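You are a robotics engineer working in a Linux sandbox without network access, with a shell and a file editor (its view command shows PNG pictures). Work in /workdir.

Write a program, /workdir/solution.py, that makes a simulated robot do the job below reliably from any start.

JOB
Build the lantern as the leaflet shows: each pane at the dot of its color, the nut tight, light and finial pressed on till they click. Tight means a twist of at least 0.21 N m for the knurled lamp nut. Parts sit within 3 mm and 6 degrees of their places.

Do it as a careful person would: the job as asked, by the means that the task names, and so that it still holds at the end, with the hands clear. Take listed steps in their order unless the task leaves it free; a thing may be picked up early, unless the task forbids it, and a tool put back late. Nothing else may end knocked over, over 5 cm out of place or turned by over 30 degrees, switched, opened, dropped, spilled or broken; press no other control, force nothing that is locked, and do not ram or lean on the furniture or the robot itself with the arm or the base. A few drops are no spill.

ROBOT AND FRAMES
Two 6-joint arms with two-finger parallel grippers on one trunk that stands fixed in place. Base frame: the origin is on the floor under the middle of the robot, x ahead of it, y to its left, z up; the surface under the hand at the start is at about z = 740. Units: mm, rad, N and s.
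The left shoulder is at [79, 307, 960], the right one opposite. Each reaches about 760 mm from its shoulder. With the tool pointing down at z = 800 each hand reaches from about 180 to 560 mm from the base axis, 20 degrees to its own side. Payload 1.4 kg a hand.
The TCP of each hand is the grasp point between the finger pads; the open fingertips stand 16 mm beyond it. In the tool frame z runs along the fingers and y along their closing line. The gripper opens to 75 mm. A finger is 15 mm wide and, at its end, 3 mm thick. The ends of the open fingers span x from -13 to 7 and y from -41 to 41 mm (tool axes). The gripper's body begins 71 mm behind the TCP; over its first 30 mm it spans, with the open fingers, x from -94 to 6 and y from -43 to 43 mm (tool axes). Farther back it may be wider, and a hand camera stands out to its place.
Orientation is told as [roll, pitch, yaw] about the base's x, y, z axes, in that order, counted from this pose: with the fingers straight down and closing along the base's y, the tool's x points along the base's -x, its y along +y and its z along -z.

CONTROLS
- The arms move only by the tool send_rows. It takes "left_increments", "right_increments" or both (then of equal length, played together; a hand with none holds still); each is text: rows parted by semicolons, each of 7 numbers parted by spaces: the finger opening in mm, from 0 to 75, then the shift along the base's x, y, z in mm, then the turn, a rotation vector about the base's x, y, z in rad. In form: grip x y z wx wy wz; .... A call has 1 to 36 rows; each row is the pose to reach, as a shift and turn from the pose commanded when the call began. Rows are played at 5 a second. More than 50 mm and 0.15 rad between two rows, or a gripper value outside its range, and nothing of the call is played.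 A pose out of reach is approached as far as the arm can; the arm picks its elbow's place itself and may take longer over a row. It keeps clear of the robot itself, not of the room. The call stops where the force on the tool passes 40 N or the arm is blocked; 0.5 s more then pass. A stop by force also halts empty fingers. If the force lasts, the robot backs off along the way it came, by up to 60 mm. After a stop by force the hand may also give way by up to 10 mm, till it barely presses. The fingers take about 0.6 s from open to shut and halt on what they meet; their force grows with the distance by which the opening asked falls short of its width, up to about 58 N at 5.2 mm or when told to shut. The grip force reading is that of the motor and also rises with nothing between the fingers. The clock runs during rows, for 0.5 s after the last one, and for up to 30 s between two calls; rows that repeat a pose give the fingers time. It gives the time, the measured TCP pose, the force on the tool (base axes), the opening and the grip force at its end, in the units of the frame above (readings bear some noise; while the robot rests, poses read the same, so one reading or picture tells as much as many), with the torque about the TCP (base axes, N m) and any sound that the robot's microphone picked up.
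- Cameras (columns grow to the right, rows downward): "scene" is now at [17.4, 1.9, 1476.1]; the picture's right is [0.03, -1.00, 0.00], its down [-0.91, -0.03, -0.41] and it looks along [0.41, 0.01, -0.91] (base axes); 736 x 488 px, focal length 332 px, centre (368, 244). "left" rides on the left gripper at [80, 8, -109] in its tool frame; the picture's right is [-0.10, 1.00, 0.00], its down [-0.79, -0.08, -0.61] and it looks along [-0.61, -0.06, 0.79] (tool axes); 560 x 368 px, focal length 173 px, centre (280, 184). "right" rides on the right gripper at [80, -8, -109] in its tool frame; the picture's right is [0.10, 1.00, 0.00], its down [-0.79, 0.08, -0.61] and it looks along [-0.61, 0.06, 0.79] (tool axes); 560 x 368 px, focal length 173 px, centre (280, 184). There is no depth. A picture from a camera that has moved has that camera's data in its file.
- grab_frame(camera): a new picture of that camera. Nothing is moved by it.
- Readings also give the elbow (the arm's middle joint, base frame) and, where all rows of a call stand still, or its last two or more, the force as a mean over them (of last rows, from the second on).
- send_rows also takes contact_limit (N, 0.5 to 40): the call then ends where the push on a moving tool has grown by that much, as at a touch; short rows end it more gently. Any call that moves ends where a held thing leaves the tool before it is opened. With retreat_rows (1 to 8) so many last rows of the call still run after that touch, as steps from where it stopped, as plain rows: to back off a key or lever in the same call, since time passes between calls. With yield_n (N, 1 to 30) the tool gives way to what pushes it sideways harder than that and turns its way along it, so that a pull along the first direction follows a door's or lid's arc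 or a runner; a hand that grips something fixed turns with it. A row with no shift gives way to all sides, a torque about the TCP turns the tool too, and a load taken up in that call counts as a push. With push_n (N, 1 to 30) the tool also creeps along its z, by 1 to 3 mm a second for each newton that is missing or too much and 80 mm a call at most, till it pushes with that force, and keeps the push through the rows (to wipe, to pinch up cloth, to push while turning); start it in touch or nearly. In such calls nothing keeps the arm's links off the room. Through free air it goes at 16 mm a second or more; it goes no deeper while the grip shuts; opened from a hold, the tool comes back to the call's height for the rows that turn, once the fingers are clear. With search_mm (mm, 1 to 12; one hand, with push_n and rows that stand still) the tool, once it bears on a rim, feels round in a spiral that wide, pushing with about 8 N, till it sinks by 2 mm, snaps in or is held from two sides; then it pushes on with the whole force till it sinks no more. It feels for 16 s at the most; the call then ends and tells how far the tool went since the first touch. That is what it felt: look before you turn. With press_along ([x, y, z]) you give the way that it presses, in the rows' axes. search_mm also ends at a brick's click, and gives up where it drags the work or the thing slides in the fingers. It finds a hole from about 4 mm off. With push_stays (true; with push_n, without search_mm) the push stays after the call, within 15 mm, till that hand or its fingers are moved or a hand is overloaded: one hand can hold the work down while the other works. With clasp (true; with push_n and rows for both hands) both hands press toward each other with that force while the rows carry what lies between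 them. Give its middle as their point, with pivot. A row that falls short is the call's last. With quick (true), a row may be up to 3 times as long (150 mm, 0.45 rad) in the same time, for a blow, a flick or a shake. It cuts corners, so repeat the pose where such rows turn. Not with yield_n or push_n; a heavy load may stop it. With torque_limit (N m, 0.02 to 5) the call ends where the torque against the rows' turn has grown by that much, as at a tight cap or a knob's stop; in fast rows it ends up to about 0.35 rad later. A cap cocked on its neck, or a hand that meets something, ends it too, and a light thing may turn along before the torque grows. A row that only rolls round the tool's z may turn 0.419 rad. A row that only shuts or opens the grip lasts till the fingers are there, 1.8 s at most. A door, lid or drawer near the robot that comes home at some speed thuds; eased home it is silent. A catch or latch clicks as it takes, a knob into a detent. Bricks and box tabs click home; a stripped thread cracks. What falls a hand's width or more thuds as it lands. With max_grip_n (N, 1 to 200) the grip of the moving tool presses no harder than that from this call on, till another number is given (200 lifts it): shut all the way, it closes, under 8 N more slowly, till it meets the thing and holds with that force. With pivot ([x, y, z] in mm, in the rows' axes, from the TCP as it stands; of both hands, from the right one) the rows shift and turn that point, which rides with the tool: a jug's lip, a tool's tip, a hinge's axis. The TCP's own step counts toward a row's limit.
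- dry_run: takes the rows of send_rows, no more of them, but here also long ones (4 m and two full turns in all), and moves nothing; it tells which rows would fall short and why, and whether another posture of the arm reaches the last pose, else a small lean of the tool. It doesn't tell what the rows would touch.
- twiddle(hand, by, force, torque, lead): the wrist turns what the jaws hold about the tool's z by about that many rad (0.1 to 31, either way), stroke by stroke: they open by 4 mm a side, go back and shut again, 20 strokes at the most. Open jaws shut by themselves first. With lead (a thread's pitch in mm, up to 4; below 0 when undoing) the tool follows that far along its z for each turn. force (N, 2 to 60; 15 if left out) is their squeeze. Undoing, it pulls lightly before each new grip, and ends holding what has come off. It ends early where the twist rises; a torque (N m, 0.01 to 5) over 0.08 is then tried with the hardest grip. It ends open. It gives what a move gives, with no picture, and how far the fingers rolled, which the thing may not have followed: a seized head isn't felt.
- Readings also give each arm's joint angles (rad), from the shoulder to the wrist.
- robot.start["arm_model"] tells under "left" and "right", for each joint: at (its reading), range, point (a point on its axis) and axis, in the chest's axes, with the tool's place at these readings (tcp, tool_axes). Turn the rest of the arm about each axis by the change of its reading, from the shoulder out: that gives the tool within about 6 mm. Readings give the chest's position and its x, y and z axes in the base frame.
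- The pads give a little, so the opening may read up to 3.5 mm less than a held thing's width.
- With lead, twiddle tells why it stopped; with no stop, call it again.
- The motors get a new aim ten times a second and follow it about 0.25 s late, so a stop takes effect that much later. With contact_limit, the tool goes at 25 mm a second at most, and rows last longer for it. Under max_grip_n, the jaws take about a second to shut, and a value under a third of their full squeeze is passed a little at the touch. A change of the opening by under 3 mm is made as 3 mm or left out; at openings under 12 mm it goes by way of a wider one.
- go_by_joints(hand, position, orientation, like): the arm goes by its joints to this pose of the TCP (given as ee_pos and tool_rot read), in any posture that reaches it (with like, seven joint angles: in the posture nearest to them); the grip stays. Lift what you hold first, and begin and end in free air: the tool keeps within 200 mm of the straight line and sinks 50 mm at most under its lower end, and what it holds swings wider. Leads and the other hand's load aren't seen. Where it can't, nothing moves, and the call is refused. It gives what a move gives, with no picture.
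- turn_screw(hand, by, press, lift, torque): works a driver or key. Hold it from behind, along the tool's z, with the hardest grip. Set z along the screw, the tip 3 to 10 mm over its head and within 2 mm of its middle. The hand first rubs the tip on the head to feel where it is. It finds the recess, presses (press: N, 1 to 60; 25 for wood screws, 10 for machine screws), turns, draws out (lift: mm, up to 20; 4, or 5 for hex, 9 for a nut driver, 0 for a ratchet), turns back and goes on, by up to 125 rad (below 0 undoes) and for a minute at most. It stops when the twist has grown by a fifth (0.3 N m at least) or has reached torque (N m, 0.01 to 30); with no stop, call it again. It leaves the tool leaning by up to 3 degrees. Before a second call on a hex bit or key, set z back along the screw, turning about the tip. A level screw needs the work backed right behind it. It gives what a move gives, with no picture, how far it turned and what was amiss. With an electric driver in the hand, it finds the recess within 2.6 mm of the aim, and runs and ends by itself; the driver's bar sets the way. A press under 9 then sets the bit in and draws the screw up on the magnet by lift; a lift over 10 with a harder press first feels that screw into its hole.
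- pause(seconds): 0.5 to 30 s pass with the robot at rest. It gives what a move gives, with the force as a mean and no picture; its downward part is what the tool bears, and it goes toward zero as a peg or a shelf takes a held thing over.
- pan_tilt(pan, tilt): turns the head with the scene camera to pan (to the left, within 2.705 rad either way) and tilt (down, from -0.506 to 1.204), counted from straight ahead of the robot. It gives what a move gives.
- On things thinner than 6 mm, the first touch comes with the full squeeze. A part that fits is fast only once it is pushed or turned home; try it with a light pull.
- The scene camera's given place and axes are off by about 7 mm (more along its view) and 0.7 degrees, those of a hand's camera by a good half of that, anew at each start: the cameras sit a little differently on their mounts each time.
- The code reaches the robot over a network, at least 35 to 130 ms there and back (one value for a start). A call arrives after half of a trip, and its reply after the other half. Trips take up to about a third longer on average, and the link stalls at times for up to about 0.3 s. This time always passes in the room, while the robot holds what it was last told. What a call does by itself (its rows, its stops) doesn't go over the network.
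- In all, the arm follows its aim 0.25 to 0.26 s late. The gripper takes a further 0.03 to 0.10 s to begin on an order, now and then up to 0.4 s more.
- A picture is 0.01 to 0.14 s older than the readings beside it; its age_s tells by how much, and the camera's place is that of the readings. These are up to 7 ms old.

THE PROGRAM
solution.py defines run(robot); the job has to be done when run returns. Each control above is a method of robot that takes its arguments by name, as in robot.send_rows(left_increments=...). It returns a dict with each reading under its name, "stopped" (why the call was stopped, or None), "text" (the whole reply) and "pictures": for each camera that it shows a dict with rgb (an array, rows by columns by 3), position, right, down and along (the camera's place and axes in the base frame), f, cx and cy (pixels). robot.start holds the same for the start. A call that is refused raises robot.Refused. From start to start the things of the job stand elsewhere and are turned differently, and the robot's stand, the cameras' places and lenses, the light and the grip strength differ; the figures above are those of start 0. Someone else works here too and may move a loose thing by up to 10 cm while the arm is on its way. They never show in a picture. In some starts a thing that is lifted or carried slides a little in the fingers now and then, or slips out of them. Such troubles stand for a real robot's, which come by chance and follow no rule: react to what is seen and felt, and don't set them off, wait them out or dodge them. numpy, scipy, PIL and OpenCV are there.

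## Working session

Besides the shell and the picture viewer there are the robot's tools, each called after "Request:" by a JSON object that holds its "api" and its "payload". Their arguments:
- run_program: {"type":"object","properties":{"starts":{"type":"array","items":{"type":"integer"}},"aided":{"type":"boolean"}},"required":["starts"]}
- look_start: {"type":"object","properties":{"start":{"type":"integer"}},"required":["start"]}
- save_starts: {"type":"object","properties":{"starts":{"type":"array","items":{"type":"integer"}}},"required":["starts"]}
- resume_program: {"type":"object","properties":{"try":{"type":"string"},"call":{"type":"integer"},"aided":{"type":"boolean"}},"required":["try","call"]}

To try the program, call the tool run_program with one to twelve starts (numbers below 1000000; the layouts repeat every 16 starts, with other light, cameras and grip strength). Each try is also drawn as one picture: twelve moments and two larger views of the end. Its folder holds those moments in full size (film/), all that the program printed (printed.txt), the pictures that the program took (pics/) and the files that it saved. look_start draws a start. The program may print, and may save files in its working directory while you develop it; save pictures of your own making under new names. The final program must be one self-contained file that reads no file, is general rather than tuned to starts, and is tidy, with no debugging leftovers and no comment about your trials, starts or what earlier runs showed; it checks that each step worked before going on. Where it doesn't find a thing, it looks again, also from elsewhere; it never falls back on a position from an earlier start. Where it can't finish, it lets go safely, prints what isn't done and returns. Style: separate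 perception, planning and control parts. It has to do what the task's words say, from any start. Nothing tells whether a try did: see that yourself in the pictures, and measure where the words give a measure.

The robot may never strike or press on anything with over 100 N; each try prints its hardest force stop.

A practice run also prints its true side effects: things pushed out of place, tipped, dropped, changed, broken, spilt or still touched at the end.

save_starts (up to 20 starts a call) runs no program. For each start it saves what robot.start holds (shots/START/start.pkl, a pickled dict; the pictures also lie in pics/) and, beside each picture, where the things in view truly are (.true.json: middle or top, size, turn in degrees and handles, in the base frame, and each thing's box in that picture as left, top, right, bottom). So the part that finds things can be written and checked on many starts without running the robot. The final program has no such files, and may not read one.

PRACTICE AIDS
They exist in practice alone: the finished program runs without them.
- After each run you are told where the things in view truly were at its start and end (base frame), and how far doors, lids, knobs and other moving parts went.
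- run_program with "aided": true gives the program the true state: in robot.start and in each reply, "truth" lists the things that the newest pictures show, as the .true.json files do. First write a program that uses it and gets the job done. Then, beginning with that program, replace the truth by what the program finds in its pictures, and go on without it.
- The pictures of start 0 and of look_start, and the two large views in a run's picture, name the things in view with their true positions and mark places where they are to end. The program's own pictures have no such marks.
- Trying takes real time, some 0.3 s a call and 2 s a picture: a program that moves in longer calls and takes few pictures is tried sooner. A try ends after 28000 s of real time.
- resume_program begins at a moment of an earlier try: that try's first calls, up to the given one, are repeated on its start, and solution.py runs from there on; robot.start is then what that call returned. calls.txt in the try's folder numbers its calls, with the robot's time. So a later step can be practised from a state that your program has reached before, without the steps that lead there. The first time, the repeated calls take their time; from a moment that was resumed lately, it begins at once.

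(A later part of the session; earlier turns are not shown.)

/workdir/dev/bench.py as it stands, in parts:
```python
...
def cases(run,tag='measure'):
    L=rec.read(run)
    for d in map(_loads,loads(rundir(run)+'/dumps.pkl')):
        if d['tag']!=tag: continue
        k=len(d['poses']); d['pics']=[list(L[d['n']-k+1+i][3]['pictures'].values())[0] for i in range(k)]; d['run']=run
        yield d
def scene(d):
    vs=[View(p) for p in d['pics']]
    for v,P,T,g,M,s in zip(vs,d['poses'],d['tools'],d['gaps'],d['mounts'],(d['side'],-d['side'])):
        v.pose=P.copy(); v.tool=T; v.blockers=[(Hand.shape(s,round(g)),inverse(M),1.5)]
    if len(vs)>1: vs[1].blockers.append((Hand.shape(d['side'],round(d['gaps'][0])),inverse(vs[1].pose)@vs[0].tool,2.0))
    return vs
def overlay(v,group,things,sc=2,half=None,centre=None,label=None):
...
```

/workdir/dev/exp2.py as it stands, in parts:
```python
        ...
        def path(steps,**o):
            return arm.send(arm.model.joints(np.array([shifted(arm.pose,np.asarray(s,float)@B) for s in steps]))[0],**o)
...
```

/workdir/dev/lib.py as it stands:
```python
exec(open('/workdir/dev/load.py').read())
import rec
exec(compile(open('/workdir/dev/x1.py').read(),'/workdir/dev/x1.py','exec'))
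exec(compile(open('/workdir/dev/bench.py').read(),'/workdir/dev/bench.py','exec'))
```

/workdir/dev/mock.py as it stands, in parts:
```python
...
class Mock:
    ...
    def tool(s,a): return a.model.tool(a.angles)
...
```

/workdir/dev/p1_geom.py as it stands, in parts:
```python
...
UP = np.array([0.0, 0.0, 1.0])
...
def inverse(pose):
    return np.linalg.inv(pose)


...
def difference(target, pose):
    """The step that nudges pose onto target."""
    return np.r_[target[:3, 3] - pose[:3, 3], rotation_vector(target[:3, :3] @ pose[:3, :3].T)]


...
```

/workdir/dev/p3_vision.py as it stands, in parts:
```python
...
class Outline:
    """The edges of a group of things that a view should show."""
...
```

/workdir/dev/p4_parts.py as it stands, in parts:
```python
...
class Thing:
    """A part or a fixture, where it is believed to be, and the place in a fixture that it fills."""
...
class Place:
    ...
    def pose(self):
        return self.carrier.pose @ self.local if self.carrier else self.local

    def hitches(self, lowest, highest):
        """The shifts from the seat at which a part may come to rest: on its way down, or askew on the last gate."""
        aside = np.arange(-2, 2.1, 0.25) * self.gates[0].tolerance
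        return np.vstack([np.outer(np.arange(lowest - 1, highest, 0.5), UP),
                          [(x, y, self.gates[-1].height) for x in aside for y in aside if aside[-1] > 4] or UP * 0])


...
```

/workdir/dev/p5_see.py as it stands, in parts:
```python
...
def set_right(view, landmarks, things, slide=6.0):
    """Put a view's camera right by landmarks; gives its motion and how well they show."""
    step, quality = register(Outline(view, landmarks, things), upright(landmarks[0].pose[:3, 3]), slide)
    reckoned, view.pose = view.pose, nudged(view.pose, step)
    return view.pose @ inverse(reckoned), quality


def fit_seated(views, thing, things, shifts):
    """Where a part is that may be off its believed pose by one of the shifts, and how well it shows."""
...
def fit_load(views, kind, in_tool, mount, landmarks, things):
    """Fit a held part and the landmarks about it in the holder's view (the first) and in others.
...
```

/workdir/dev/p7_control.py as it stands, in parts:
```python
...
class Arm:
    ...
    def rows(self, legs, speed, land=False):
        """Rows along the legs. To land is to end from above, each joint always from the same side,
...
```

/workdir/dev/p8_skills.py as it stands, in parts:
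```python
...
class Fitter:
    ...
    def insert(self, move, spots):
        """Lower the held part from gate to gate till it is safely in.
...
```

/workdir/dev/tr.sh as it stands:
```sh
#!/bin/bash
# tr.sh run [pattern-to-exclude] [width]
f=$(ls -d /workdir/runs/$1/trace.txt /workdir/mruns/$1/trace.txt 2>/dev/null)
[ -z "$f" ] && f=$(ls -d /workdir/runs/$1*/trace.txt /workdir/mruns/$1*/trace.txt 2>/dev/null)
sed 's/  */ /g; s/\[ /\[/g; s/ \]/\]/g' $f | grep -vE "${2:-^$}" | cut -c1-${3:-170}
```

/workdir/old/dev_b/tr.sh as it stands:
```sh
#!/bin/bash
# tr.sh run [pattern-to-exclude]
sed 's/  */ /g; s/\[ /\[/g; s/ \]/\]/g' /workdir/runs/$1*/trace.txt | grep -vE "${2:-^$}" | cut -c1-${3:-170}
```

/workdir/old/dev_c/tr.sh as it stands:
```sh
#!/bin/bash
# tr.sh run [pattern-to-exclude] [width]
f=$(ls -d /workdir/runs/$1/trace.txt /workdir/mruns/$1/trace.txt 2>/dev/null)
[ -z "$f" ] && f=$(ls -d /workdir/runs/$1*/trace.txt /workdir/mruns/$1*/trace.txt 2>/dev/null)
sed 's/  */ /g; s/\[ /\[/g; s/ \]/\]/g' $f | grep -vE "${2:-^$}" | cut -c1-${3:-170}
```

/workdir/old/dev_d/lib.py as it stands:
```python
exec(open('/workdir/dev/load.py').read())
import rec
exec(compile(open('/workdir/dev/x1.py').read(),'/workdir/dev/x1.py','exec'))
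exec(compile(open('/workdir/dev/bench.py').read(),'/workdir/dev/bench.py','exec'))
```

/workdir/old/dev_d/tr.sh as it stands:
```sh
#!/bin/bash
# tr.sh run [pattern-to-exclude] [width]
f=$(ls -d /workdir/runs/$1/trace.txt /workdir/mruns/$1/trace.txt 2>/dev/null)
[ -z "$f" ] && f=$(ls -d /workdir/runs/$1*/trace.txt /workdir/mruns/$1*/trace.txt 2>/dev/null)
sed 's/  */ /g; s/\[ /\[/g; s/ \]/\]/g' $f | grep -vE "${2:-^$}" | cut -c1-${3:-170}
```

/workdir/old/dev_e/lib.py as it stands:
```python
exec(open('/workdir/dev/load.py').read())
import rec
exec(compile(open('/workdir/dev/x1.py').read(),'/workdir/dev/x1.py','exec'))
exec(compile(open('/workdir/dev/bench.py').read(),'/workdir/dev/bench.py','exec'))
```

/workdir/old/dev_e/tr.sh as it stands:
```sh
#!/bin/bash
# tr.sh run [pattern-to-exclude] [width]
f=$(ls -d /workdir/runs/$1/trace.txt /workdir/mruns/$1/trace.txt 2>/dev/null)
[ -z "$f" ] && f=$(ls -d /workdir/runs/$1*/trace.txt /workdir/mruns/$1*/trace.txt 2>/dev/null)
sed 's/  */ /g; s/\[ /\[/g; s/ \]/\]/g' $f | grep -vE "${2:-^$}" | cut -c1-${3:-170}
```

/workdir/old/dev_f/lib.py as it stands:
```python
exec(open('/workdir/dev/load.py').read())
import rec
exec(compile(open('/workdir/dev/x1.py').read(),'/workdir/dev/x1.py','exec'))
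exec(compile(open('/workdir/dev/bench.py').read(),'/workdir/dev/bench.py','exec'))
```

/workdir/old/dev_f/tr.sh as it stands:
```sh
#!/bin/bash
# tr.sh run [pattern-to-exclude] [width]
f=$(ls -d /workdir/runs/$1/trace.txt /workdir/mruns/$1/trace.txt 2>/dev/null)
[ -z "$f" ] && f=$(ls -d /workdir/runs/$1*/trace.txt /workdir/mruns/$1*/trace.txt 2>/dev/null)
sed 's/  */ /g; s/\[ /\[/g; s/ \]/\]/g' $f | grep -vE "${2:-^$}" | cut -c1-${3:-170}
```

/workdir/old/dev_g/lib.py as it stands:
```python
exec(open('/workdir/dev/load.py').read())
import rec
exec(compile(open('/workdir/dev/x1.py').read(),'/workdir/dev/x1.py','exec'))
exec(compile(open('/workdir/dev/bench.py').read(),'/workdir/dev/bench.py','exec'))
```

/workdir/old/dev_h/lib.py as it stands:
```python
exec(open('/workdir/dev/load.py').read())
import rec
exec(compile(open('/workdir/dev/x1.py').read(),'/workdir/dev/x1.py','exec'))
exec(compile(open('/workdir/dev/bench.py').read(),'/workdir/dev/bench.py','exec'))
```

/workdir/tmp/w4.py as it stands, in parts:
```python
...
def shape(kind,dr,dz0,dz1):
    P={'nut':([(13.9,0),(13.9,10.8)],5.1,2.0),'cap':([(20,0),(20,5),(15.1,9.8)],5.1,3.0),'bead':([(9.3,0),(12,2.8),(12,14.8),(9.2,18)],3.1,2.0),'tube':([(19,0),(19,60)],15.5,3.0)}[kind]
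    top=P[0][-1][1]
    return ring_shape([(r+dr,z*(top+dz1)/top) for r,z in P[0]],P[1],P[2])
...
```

```bash
cd /workdir; cat dev/bench.py dev/x1.py; grep -h "seat roof" runs/03[678]_start*/trace.txt | awk '{print $5}' | sort -n | tr '\n' ' '; echo; dev/tr.sh 038_start59 | grep -E "MOVE|TROUBLE|blocked|felt|mount|seat" | cut -c1-150 | head -60
```

```text
"""offline replay of measurements"""
def cases(run,tag='measure'):
    L=rec.read(run)
    for d in map(_loads,loads(rundir(run)+'/dumps.pkl')):
        if d['tag']!=tag: continue
        k=len(d['poses']); d['pics']=[list(L[d['n']-k+1+i][3]['pictures'].values())[0] for i in range(k)]; d['run']=run
        yield d
def scene(d):
    vs=[View(p) for p in d['pics']]
    for v,P,T,g,M,s in zip(vs,d['poses'],d['tools'],d['gaps'],d['mounts'],(d['side'],-d['side'])):
        v.pose=P.copy(); v.tool=T; v.blockers=[(Hand.shape(s,round(g)),inverse(M),1.5)]
    if len(vs)>1: vs[1].blockers.append((Hand.shape(d['side'],round(d['gaps'][0])),inverse(vs[1].pose)@vs[0].tool,2.0))
    return vs
def overlay(v,group,things,sc=2,half=None,centre=None,label=None):
    im=cv2.resize(v.rgb[:,:,::-1].clip(0,255).astype(np.uint8),None,fx=sc,fy=sc,interpolation=cv2.INTER_CUBIC)
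    for i,t in enumerate(group):
        for p in v.project(Outline(v,[t],things).points): cv2.circle(im,tuple(int(round(x)) for x in (p+0.5)*sc-0.5),1,(255,0,255) if i else (255,255,0),-1)
    if half:
        h=np.broadcast_to(half,2); c=np.clip(v.project(group[0].middle if centre is None else centre),h,v.size-h).astype(int); im=im[(c[1]-h[1])*sc:(c[1]+h[1])*sc,(c[0]-h[0])*sc:(c[0]+h[0])*sc].copy()
    im=im[::-1,::-1].copy() if v.focal<250 else im
    if label: cv2.putText(im,str(label),(3,14),0,0.5,(0,255,255),1)
    return im
class Done(BaseException): pass
class Replay:
    """feeds recorded replies; stops after call `until` or when the calls differ in kind"""
    class Refused(Exception): pass
    def __init__(s,run,until=10**6,n=0):
        s.L=rec.read(run); s.start=s.L[n][3]; s.n=n; s.until=until
    def __getattr__(s,name):
        def call(**kw):
            s.n+=1
            if s.n>s.until or s.n not in s.L or s.L[s.n][0]!=name: raise Done(s.n,name)
            return s.L[s.n][3]
        return call
def replay(run,until,work=lambda job:(job.prepare(),job.build())):
    job=Job(Replay(run,until))
    try: work(job)
    except Done as e: print('replay ended',e)
    return job
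"""dev harness: logging, dumps, checkpoints"""
import io,traceback
_R=[None]
def note(*a):
    if _R[0]: _R[0].note(*[np.round(x,2) if isinstance(x,(np.ndarray,float)) else x for x in a])
def begin(robot,n=0):
    _R[0]=rec.Recorder(robot,n); return _R[0]
def brief(arm,r=None):
    r=r or arm.link.readings; h=arm.name
    return 'F %s T %s gap %.1f/%.0f %s'%(np.round(r.get(h+'_mean force',r[h+'_wrist_force']),1),np.round(r[h+'_ft_torque'],2),arm.gap,r[h+'_grip_force'],extra(r))
def extra(r):
    return ' | '.join(l for l in r['text'].split('\n') if not l.startswith(('left_','right_','clock','chest','head','left joints','right joints')))
class _P(pickle.Pickler):
    def persistent_id(s,o):
        if isinstance(o,Link): return ('link',)
        if isinstance(o,Shape):
            for k,v in SHAPES.items():
                if v is o: return ('shape',k)
        if isinstance(o,View): return ('view',)
class _U(pickle.Unpickler):
    link=None
    def persistent_load(s,p): return s.link if p[0]=='link' else SHAPES[p[1]] if p[0]=='shape' else None
    def find_class(s,m,n): return globals()[n] if m in('lib','__main__','solution',__name__) else super().find_class(m,n)
def _dumps(o):
    b=io.BytesIO()
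    try: _P(b).dump(o)
    except Exception as e: note('PICKLE',e)
    return b.getvalue()
def _loads(b,link=None): u=_U(io.BytesIO(b)); u.link=link; return u.load()
def dump(tag,W,arm,views,**kw):
    if _R[0] and _R[0].robot.__class__.__name__!='Mock':
        d=dict(tag=tag,n=_R[0].n,things=W.standing(),kind=arm.load and arm.load.kind,in_tool=arm.in_tool,side=arm.side,gaps=(arm.gap,W.other(arm).gap),
               mounts=(arm.model.mount(),W.other(arm).model.mount()),poses=[v.pose for v in views],tools=[v.tool for v in views],**kw)
        with open('dumps.pkl','ab') as f: pickle.dump(_dumps(d),f)
def checkpoint(job,why=''):
    if _R[0]:
        rd={k:v for k,v in job.link.readings.items() if k!='pictures'}
        with open('cks.pkl','ab') as f: pickle.dump((_R[0].n,_dumps(job),rd,why),f)
        if _R[0].robot.__class__.__name__!='Mock': note('checkpoint')
def loads(path):
    f=open(path,'rb')
    while True:
        try: yield pickle.load(f)
        except EOFError: return
def rundir(run): return sorted(glob.glob(f'/workdir/runs/{run}') or glob.glob(f'/workdir/runs/{run}*')+glob.glob(f'/workdir/mruns/{run}*'))[0]
def restore(robot,run,n=None):
    C=list(loads(rundir(run)+'/cks.pkl')); c=[c for c in C if c[0]==n or c[3]==n][0]
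    if robot is None: robot=type('R',(),dict(start=c[2]))
    job=_loads(c[1],Link(robot)); job.scout.views=[]; return job
0.32 0.42 0.46 0.46 0.46 0.49 0.49 0.51 0.52 0.53 0.54 0.54 0.55 0.55 0.6 0.6 0.61 0.61 0.61 0.61 0.61 0.62 0.64 0.65 0.66 0.67 
[0] mount left 0.82 [-1.88 0.15 -3.84]
[0] mount right 0.86 [0.8 -1.22 1.11]
[43] MOVE carry light right 1.6 tilt 55.0 from [335.49 -62.92 740.] to [474.73 95.32 764.] clock 65.4
[76] MOVE carry tube right 0.58 tilt 60.0 from [303.99 26.17 740.] to [476.17 95.48 780.] clock 121.6
[105] seat tube 2 0.48 [0.05 0.09 0.65 0. -0.01 0.]
[105] MOVE carry post left 1.92 tilt 20.0 from [501.82 343.99 763.3] to [535.11 62.66 764.] clock 169.8
[132] felt [-0.31 1.97 -3.03] F [-1.4 1.4 7.2] T [0.17 0.13 -0.07] gap 18.0/57 the left tool went since the first touch: [-0.7, 0.7, 0.1]
[136] seat post 2 0.53 [-0.31 -0.03 -0.36 -0. -0. 0.]
[136] MOVE carry post left 0.83 tilt 35.0 from [550.3 354.74 763.3] to [536.44 129.07 764.] clock 240.1
[164] seat post 2 0.51 [0.19 -0.27 -0.66 0. 0. -0.01]
[164] MOVE carry post left 0.77 tilt 35.0 from [514.18 297.36 763.3] to [477.38 163.95 764.] clock 287.0
[184] seat post 2 0.48 [-0.01 0.08 -0.11 0.01 0. -0.]
[184] MOVE carry post left 0.35 tilt 35.0 from [523.4 251.02 763.3] to [475.36 27.87 764.] clock 319.6
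[207] seat post 2 0.52 [-0.12 -0.08 0.19 0. -0.01 -0.01]
[207] MOVE carry post left 0.66 tilt 35.0 from [562.3 308.27 763.3] to [418.57 130.45 764.] clock 359.6
[237] seat post 2 0.49 [0.03 0.13 0.55 -0. -0. 0.01]
[237] MOVE carry post left 0.39 tilt 35.0 from [571.91 258.78 763.3] to [417.99 62.35 764.] clock 410.6
[266] seat post 2 0.52 [-0.41 -0.27 -0.3 0. 0. 0.]
[266] MOVE carry pane right 4.32 tilt 40.0 from [547.27 -266.18 746.] to [417.28 96.99 764.] stage clock 461.5
[298] blocked 1 Gate(height=96.0, tolerance=0.7, feel=False)
[313] seat pane 2 0.56 [0.1 -0. -1.15 0. 0.01 -0.]
[313] MOVE carry pane left 1.28 tilt 25.0 from [417.78 96.94 764.] to [506.72 146.89 764.] clock 547.0
[334] blocked 1 Gate(height=96.0, tolerance=0.7, feel=False)
[355] seat pane 2 0.76 [-0.04 -0.06 -0.72 0. -0. -0.03]
[355] MOVE carry pane right 4.31 tilt 40.0 from [524.22 -131.7 746.] to [416.94 97.75 764.] stage clock 617.3
[374] blocked 1 Gate(height=96.0, tolerance=0.7, feel=False)
[390] blocked 2 Gate(height=96.0, tolerance=0.7, feel=False)
[408] blocked 3 Gate(height=96.0, tolerance=0.7, feel=False)
[424] blocked 4 Gate(height=96.0, tolerance=0.7, feel=False)
[447] seat pane 2 0.63 [0.05 -0. -0.54 -0. 0. -0.]
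[447] MOVE carry pane left 1.28 tilt 25.0 from [418.72 98.34 764.] to [447.3 46.85 764.] clock 759.8
[478] seat pane 2 0.46 [-0.02 -0.03 0.34 -0. -0.01 -0.]
[478] MOVE carry pane left 3.61 tilt 55.0 from [519.69 -97.98 746.] to [534.99 96.99 764.] clock 817.3
[502] seat pane 2 0.52 [0.24 -0.01 -0.98 -0. 0.01 -0.01]
[502] MOVE carry pane right 1.88 tilt 50.0 from [528.64 -163.57 746.] to [448.83 145.91 764.] clock 862.6
[528] seat pane 2 0.52 [0.08 -0.14 0.22 0.01 0. 0.01]
[528] MOVE carry pane right 1.55 tilt 40.0 from [541.71 -233.58 746.] to [418.84 96.89 764.] clock 904.6
[551] seat pane 2 0.63 [0.02 -0. -0.52 -0. 0. 0.]
[551] MOVE carry pane right 1.47 tilt 40.0 from [537.29 -197.63 746.] to [504.55 44.14 764.] clock 947.1
[580] seat pane 2 0.54 [0.02 -0.03 0.19 0. 0. -0.03]
[580] MOVE carry roof left 0.34 tilt 30.0 from [341.45 339.02 740.] to [477.79 96.27 860.] clock 997.2
[602] felt [0.26 -0.42 0.19] F [-1.2 1.2 4.8] T [0.01 -0.17 0.01] gap 44.9/56 the left tool went since the first touch: [1.2, -0.3, -29.2] | stopped i
[606] seat roof 2 0.32 [0.48 -0.52 -0.87 -0.01 0.01 0.01]
[606] TROUBLE the roof is not where it was
[636] TROUBLE the roof is nowhere to be seen
[660] MOVE press_home roof left 2.12 tilt 15.0 from [477.29 96.65 864.18] to [477.3 96.59 860.] clock 1165.5
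[671] seat roof 1 0.6 [0.33 -1.18 -5.08 0.02 0. -0.01]
[671] TROUBLE no hand can bring a cap to its place
[672] TROUBLE no hand can bring a cap to its place
[673] TROUBLE no hand can bring a cap to its place
[674] TROUBLE no hand can bring a cap to its place
[675] TROUBLE no hand can bring a cap to its place
[676] TROUBLE no hand can bring a cap to its place
[677] MOVE carry nut right 1.8 tilt 40.0 from [395.43 -163.82 740.] to [475.52 94.93 897.5] clock 1210.9
[692] felt [-6.77 -1.33 -0.67] F [1.6 1. 6.] T [0.25 0.51 0.16] gap 25.2/57 the right tool went since the first touch: [-1.2, -5.5, 0.0]
[694] TROUBLE the base is not where it was
[705] MOVE carry nut right 1.99 tilt 35.0 from [273.33 -354.95 740.] to [455.19 74.86 897.5] clock 1280.3
[722] felt [-7.69 -2.05 0.56] F [1.9 1.8 5.9] T [-0.16 -0.02 0.03] gap 24.8/56 the right tool went since the first touch: [-4.2, -4.4, 0.7]
[724] TROUBLE the base is not where it was
[748] TROUBLE the base is nowhere to be seen
```

```bash
cd /workdir; cat > tmp/b1.py <<'E'
import sys; sys.path.insert(0,'dev')
from lib import *
run=sys.argv[1]; ns=list(map(int,sys.argv[2:])); rows=[]
for d in cases(run,'seat'):
    if d['n'] in ns:
        vs=scene(d); th=d['thing']; things=[t for t in d['things'] if t is not th and t.kind!=th.kind or t.place is not th.place]
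        things=[t for t in d['things'] if t.place is not th.place]; ims=[]
        for v in vs:
            m,q=set_right(v,d['landmarks'],things+[th]); print(d['n'],'marks',q,difference(v.pose,inverse(m)@v.pose).round(2))
            print('  alone',fit_seated([v],th,things,th.place.hitches(0,th.place.safe+5))[1],len(Outline(v,[th],things).points))
            ims.append(overlay(v,[th]+d['landmarks'],things+[th],2,(200,150)))
        rows.append(np.hstack(ims+[np.zeros_like(ims[0])]*(2-len(ims))))
cv2.imwrite('tmp/o.png',np.vstack(rows))
E
python tmp/b1.py 038_start59 606 671
```

```text
606 marks 0.6007654475069594 [-0.14  0.04  0.67 -0.   -0.    0.  ]
  alone 0.5992732543945313 242
606 marks 0.8184026082356771 [ 0.36 -1.11 -0.   -0.    0.   -0.  ]
  alone 0.6458228297487518 168
671 marks 0.4862589551913028 [-0.58 -1.35 -1.47  0.   -0.   -0.01]
  alone 0.596572212550951 227
```

View /workdir/tmp/o.png

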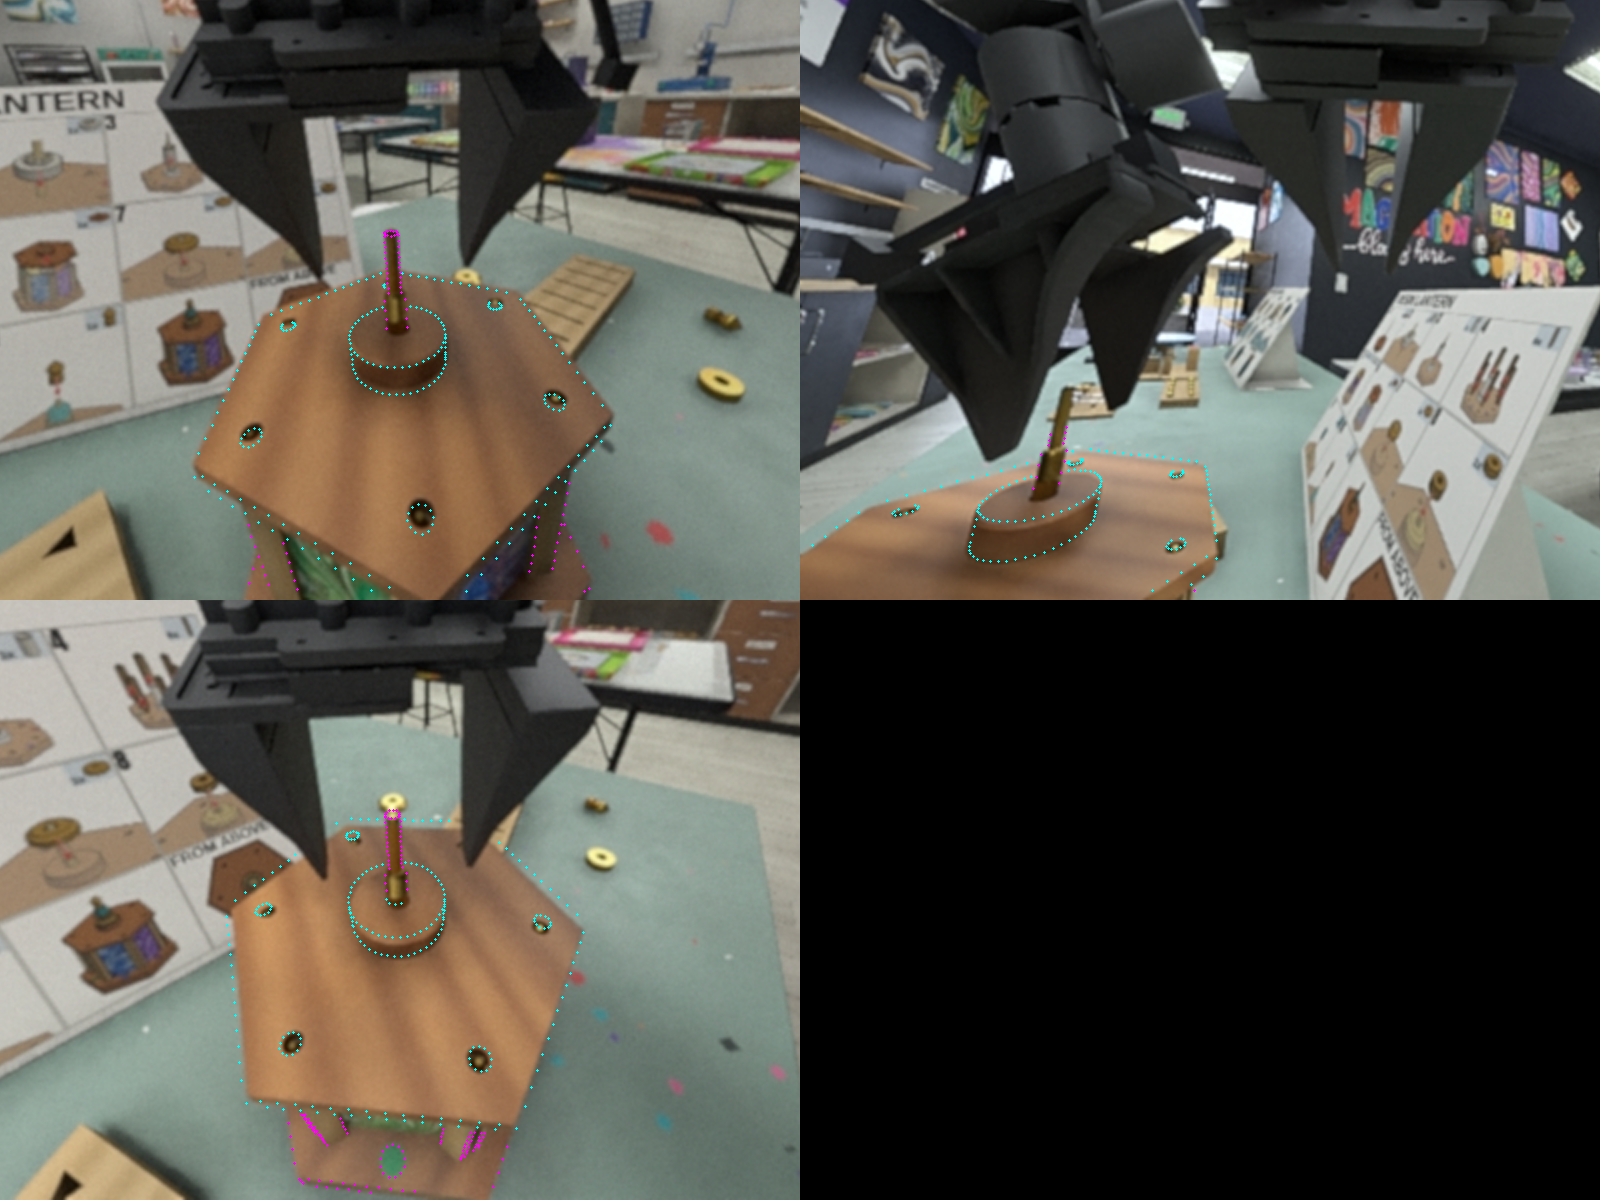

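```bash
cd /workdir; n=$(grep -n "MOVE carry finial" runs/038_start63/trace.txt | head -1 | cut -d: -f1); dev/tr.sh 038_start63 | tail -n +$((n-3)) | grep -v checkpoint | head -36 | cut -c1-200; echo; n=$(grep -n "MOVE carry finial" runs/038_start64/trace.txt | head -1 | cut -d: -f1); dev/tr.sh 038_start64 '^$' 200| tail -n +$((n-8)) | grep -v checkpoint | head -90 | cut -c1-200
```

```text
[562] go [('right', 1, 15)]
[564] search finial [0.64, 0.34, 0.28, 0.06] [374.94 -294.54 748.]
[564] MOVE carry finial right 3.46 tilt 50.0 from [374.94 -294.54 748.] to [409.54 -38.09 921.] clock 1086.0
[564] go [('right', 2, 27)]
[566] aim finial 0.69 [54] [0.45 -1.92 -0.51 0. 0. 0.01]
[568] aim finial 0.64 [43] [3.81 -1.75 -0.58 0. 0. 0.]
[569] ease 19.7
[571] shut [0.96 -0.26 1.11] F [-0.7 1. -0.1] T [-0.01 -0.07 -0.07] gap 16.0/58 
[572] go [('left', 1, 6), ('right', 2, 33)]
[575] measure 0.58 0.6 slid [0.7 0.17 -0.] dG [-3.36 0.01 -8.23 0. -0. 0.] drift [-0.41 -0.77 -0.45]
[575] align 10 [-0.19 -8.91 22.4] [-0.75 0.57 0.19]
[576] settle [-0.19 0.59 -0.02]
[577] settle [0.95 0.15 0.14]
[578] settle [1.17 0.65 -0.15]
[579] settle [-0.68 -0.34 0.41]
[580] settle [0.01 -0.08 0.57]
[582] measure 0.53 0.63 slid [0.57 0.03 -0.] dG [-8.63 -0.75 -2.77 -0. 0. 0.01] drift [-0.26 -0.97 -0.54]
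[582] align 10 [1.14 -7.71 -4.36] [0.31 -0.08 -0.33]
[583] settle [-0.47 0.84 1.03]
[584] settle [0.29 -0.44 -0.25]
[585] settle [0.06 0.09 -0.05]
[587] measure 0.48 0.56 slid [-0.21 -0.07 0.] dG [1.42 -0.27 0.54 0. 0.01 0.] drift [-0.38 -0.85 -0.39]
[587] align 10 [-0.5 1.47 0.87] [0.34 0.37 -0.07]
[588] settle [0.08 -0.38 -0.94]
[590] measure 0.51 0.56 slid [-0.17 0.24 0.] dG [-7.06 -1.07 -2.94 0. 0.01 0.02] drift [-0.12 -1.14 -0.54]
[590] align 10 [1.48 -7.73 -4.57] [0.23 1.02 -0.56]
[591] settle [-0.68 -0.43 0.72]
[592] settle [-0.38 0.12 -0.2]
[594] measure 0.59 0.58 slid [-0.05 -0.16 -0.] dG [2.15 -0.08 1.49 0. 0.01 0.] drift [-0.45 -1.01 -0.49]
[594] align 10 [-1.55 2.81 0.53] [0.46 0.59 -0.18]
[595] settle [0.3 -0.12 -0.63]
[597] measure 0.52 0.59 slid [0.06 -0.11 0.] dG [-3.44 -0.58 -1.21 0. 0.01 0.01] drift [-0.39 -0.87 -0.32]
[597] at [0.78 -3.04 11.74]
[597] blocked 1 Gate(height=10.5, tolerance=0.5, feel=True)
[598] align 10 [2.51 -2.85 3.49] [0.55 0.07 -0.2]
[599] settle [-1.5 -0.02 4.58]

[557] align 28 [0.08 -0.3 -0.64] [0.02 0.07 -0.16]
[558] sank 24 [0.84 -0.04 25.77] F [5.1 5.8 3.4] T [0.02 0.07 0.] gap 22.4/58 
[559] sank -2 [0.51 0.09 0.56] F [0.8 1.7 1.8] T [-0.02 0.06 -0.02] gap 22.4/59 
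[559] at [0.51 0.09 0.56]
[563] seat bead 2 0.71 [0.29 -0.32 -0.47 -0. 0. 0.]
[563] go [('right', 2, 14)]
[565] search finial [0.83, 0.29, 0.18, 0.04] [205.8 -324.8 748.]
[565] MOVE carry finial right 3.46 tilt 100.0 from [205.8 -324.8 748.] to [320. -244.87 748.] stage clock 1073.2
[565] go [('right', 1, 12)]
[567] aim finial 0.71 [88] [-1.9 1.8 -1.78 0. 0. -0.]
[569] aim finial 0.04 [82] [2.1 -0.57 -0.03 0. 0. 0.09]
[569] TROUBLE the finial is not where it was
[570] go [('right', 1, 6)]
[572] search finial [0.49, 0.12, 0.1, 0.02] [206.42 -324.01 748.]
[572] MOVE carry finial right 4.2 tilt 100.0 from [206.42 -324.01 748.] to [320. -244.87 748.] stage clock 1085.3
[572] go [('right', 1, 12)]
[574] aim finial 0.75 [89] [-2.33 0.92 -2.31 0. 0. 0.01]
[576] aim finial 0.03 [84] [1.36 -1.36 0.12 0. 0. 0.]
[576] TROUBLE the finial is not where it was
[577] go [('right', 1, 6)]
[579] search finial [0.39, 0.1, -0.03, -0.07] [206.41 -324.22 748.]
[579] MOVE carry finial right 4.72 tilt 130.0 from [206.41 -324.22 748.] to [320. -275.13 748.] stage clock 1097.9
[579] go [('right', 1, 16)]
[581] aim finial 0.69 [114] [-2.78 1.95 -1.45 0. 0. 0.]
[583] aim finial 0.6 [113] [-0.11 -0.15 -1.52 0. 0. -0.]
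[584] ease 27.1
[585] short [-14.14 0.2 9.29] F [8.9 -3.1 24.6] T [-1.27 -2.81 0.16] gap 38.5/0 
[585] TROUBLE the fingers do not get round the finial
[586] MOVE carry finial right 5.26 tilt 100.0 from [203.52 -322.41 748.] to [320. -244.87 748.] stage clock 1112.8
[586] go [('right', 1, 14)]
[588] aim finial 0.68 [89] [0.57 -0.7 -1.96 0. 0. 0.01]
[590] aim finial 0.04 [80] [1.32 -0.56 0.11 0. 0. 0.]
[590] TROUBLE the finial is not where it was
[591] go [('right', 1, 6)]
[593] search finial [0.31, 0.1, -0.09, -0.21] [206.38 -323.83 748.]
[593] MOVE carry finial right 5.55 tilt 130.0 from [206.38 -323.83 748.] to [320. -275.13 748.] stage clock 1125.1
[593] go [('right', 1, 16)]
[595] aim finial 0.69 [114] [-2.92 1.34 -1.77 0. 0. 0.]
[597] aim finial 0.62 [113] [-0.02 0.22 -0.98 0. 0. -0.01]
[598] ease 28.2
[599] short [-14.74 0.9 8.78] F [10.8 -1. 25.3] T [-1.6 -2.73 0.64] gap 38.5/0 
[599] TROUBLE the fingers do not get round the finial
[600] MOVE carry finial right 6.11 tilt 100.0 from [203.44 -322.27 748.] to [320. -244.87 748.] stage clock 1139.6
[600] go [('right', 1, 14)]
[602] aim finial 0.66 [90] [0.62 -0.89 -1.89 0. 0. 0.03]
[604] aim finial 0.03 [83] [1.86 -0.8 0.06 0. 0. -0.]
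[604] TROUBLE the finial is not where it was
[604] Traceback (most recent call last):
 File "solution.py", line 2744, in run
 try: job.build()
 ~~~~~~~~~^^
 File "solution.py", line 2525, in build
 self.persist(self.fill, places, count)
 ~~~~~~~~~~~~^^^^^^^^^^^^^^^^^^^^^^^^^^
 File "solution.py", line 2541, in persist
 raise Trouble("too many troubles at one step")
lib.Trouble: too many troubles at one step
[606] go [('left', 1, 17), ('right', 1, 8)]
[607] END 1156.1
```

```bash
cd /workdir; cat tmp/a9.py; cat tmp/w2.py; n=$(grep -n "MOVE carry finial" runs/038_start63/trace.txt | head -1 | cut -d: -f1); dev/tr.sh 038_start63 | tail -n +$((n+33)) | grep -vE "checkpoint|settle| go " | head -36 | cut -c1-200; python tmp/a9.py 038_start63 568 574 575 581 582 589 590
```

```text
import sys; sys.path.insert(0,'/workdir/dev')
from lib import *
R=rec.read(sys.argv[1]); ims=[]
for n in map(int,sys.argv[2:]):
    c,p=list(R[n][3]['pictures'].items())[0]; im=np.ascontiguousarray(p['rgb'][:,:,::-1].astype(np.uint8))
    im=cv2.resize(im,(560,368)) if c=='scene' else im[::-1,::-1].copy()
    cv2.putText(im,f'{n} {c}',(3,14),0,0.5,(0,255,255),1); ims.append(im)
while len(ims)%3: ims.append(ims[0]*0)
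cv2.imwrite('tmp/o.png',np.vstack([np.hstack(ims[i:i+3]) for i in range(0,len(ims),3)]))
import sys; sys.path.insert(0,'/workdir/dev')
from lib import *
rows=[]
for a in sys.argv[1:]:
    run,n=a.split('/'); run='037_start'+run if len(run)<4 else run
    for d in cases(run,'measure'):
        if d['n']!=int(n): continue
        vs=scene(d); mount=d['mounts'][0]; p0=[v.pose.copy() for v in vs]
        seen=fit_load(vs,d['kind'],d['in_tool'],mount,d['landmarks'],d['things'],d['slide'])
        print(a,'cam steps',[np.round(difference(v.pose,p),3) for v,p in zip(vs,p0)])
        far=fit_load(vs,d['kind'],shifted(d['in_tool'],-6*vs[0].tool[2,:3]),mount,d['landmarks'],d['things'],16.0)
        print('  narrow',np.round(difference(seen.in_tool,d['in_tool']),2),'wide',np.round(difference(far.in_tool,d['in_tool']),2))
        ims=[]
        for s in (seen,far):
            held=Thing(d['kind'],s.tool@s.in_tool)
            ims+=[overlay(v,[held]+d['landmarks'],d['things']+[held],3,(62,62),held.middle-UP*12,label=a) for v in vs]
        rows.append(np.hstack(ims))
cv2.imwrite('tmp/o.png',np.vstack(rows))
[604] measure 0.43 0.53 slid [-0.02 0.08 -0.] dG [-2.61 -0.75 -0.86 -0. 0.01 0.01] drift [-0.39 -1.08 -0.55]
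[604] align 10 [0.3 -3.26 -1.99] [0.07 0.54 -0.33]
[609] measure 0.38 0.57 slid [-0.03 -0.16 0.] dG [0.56 -0.4 0.47 0. 0.01 0.01] drift [-0.45 -0.97 -0.63]
[609] align 10 [-0.76 1.28 -0.79] [0.44 0.41 -0.19]
[614] measure 0.35 0.55 slid [0.06 -0.07 0.] dG [-0.1 0.03 0.1 -0. 0. -0.] drift [-0.44 -0.97 -0.28]
[614] align 10 [0.05 -0.37 -0.06] [-0.04 0.23 0.02]
[615] sank 6 [-0.05 0.11 7.62] F [-2.9 -0.9 1.6] T [0.05 0.11 -0.05] gap 16.0/58 
[616] sank -2 [0.39 -0.48 -2.22] F [-0.4 0.6 2.6] T [0.06 0.14 -0.05] gap 16.0/58 
[616] at [0.39 -0.48 -2.22]
[617] press 6 -15.42 F [-0.2 0. 3.2] T [-0.23 0.1 -0.01] gap 16.0/58 
[618] press 6 0.02 F [-1.6 -1.8 7.3] T [-0.32 0.09 0.02] gap 16.0/58 
[619] press 10 -0.77 F [0.6 -2.7 10.2] T [-0.41 0.06 0.] gap 16.0/58 
[620] press 14 0.12 F [-0.3 -4.6 13.8] T [-0.59 0.04 0.05] gap 16.0/58 
[621] press 18 -0.23 F [-0.5 -8. 17.7] T [-0.76 0.1 0.07] gap 16.0/58 
[623] clicked False
[625] seat finial 2 0.26 [-0.13 0.18 -0.38 -0. -0. -0.]
[625] TROUBLE the finial is not where it was
[628] in place? 0.0 [0. 0. 0.]
[628] search finial [] 
[630] in place? 0.0 [0. 0. 0.]
[630] search finial [] 
[633] in place? 0.18 [-0.07 0.04 -1.41]
[633] search finial [0.08, 0.08, 0.06, 0.05] [536.93 -532.01 748.]
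[635] in place? 0.0 [0. 0. 0.]
[635] search finial [0.02] [469.84 -110.22 748.]
[637] in place? 0.0 [0. 0. 0.]
[637] search finial [] 
[639] in place? 0.0 [0. 0. 0.]
[639] search finial [0.02, 0.02] [309.79 -148.09 748.]
[641] search finial [] 
[643] in place? 0.0 [0. 0. 0.]
[643] search finial [0.04, 0.02, 0.01] [363.12 502.53 740.]
[645] in place? 0.0 [0. 0. 0.]
[645] search finial [] 
[647] in place? 0.0 [0. 0. 0.]
[647] search finial [0.02] [469.97 -109.97 748.]
```

View /workdir/tmp/o.png

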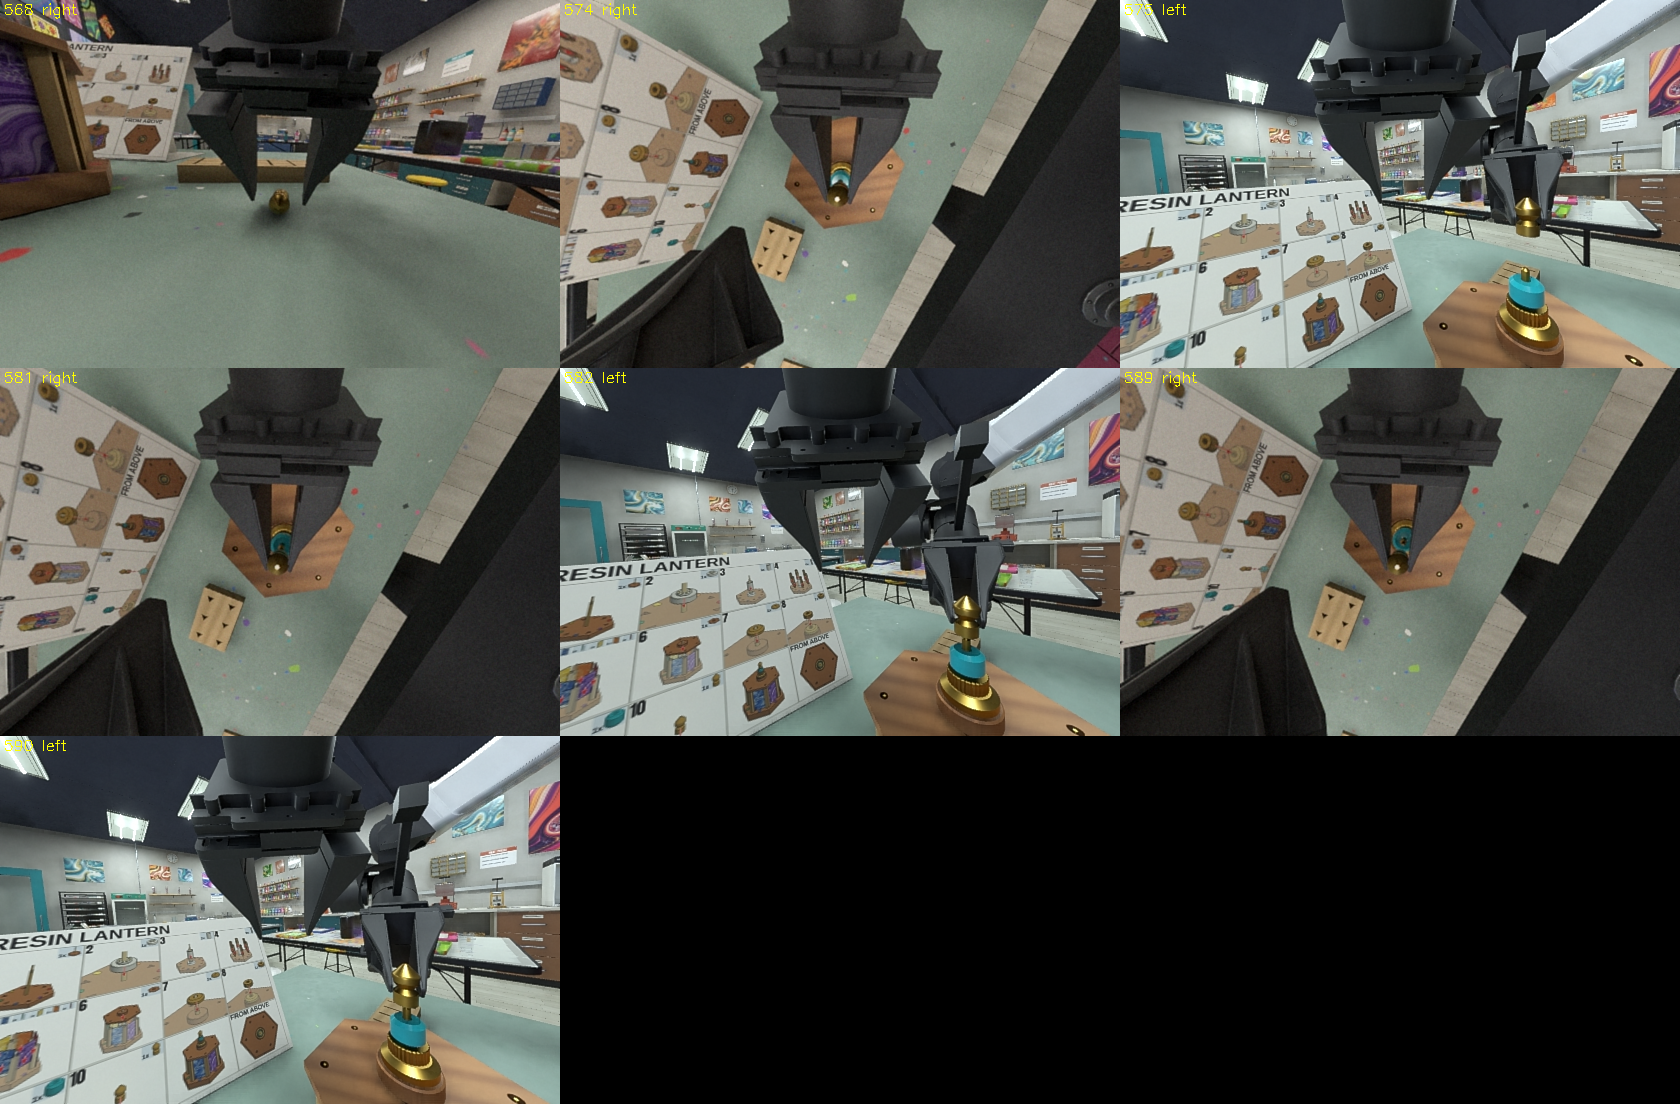

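```bash
cd /workdir; cat > tmp/w2.py <<'E'
import sys; sys.path.insert(0,'/workdir/dev')
from lib import *
rows=[]
for a in sys.argv[1:]:
    run,n=a.split('/'); run=run.replace(':','_start')
    for d in cases(run,'measure'):
        if d['n']!=int(n): continue
        vs=scene(d); mount=d['mounts'][0]; p0=[v.pose.copy() for v in vs]
        seen=fit_load(vs,d['kind'],d['in_tool'],mount,d['landmarks'],d['things'])
        print(a,'part %.2f marks %.2f'%(seen.part,seen.marks),'in_tool',d['in_tool'][:3,3].round(1),np.round(difference(seen.in_tool,d['in_tool']),2))
        ims=[]
        for it in (d['in_tool'],seen.in_tool):
            held=Thing(d['kind'],seen.tool@it); sc=5 if held.shape.radius<30 else 3; h=200//sc
            ims+=[overlay(v,[held],d['things']+[held],sc,(h,h),held.middle-UP*8,label=a+' %d'%len(Outline(v,[held],d['things']).points)) for v in (vs*2)[:2]]
        rows.append(np.hstack(ims))
cv2.imwrite('tmp/o.png',np.vstack(rows))
E
python tmp/w2.py 038:63/575 038:63/582 038:63/590
```

```text
038:63/575 part 0.58 marks 0.60 in_tool [-13.6   0.   24.8] [-3.36  0.01 -8.23  0.   -0.    0.  ]
038:63/582 part 0.53 marks 0.63 in_tool [-17.    0.   16.6] [-8.63 -0.75 -2.77 -0.    0.    0.01]
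038:63/590 part 0.51 marks 0.56 in_tool [-24.2  -1.   14.4] [-7.06 -1.07 -2.94  0.    0.01  0.02]
```

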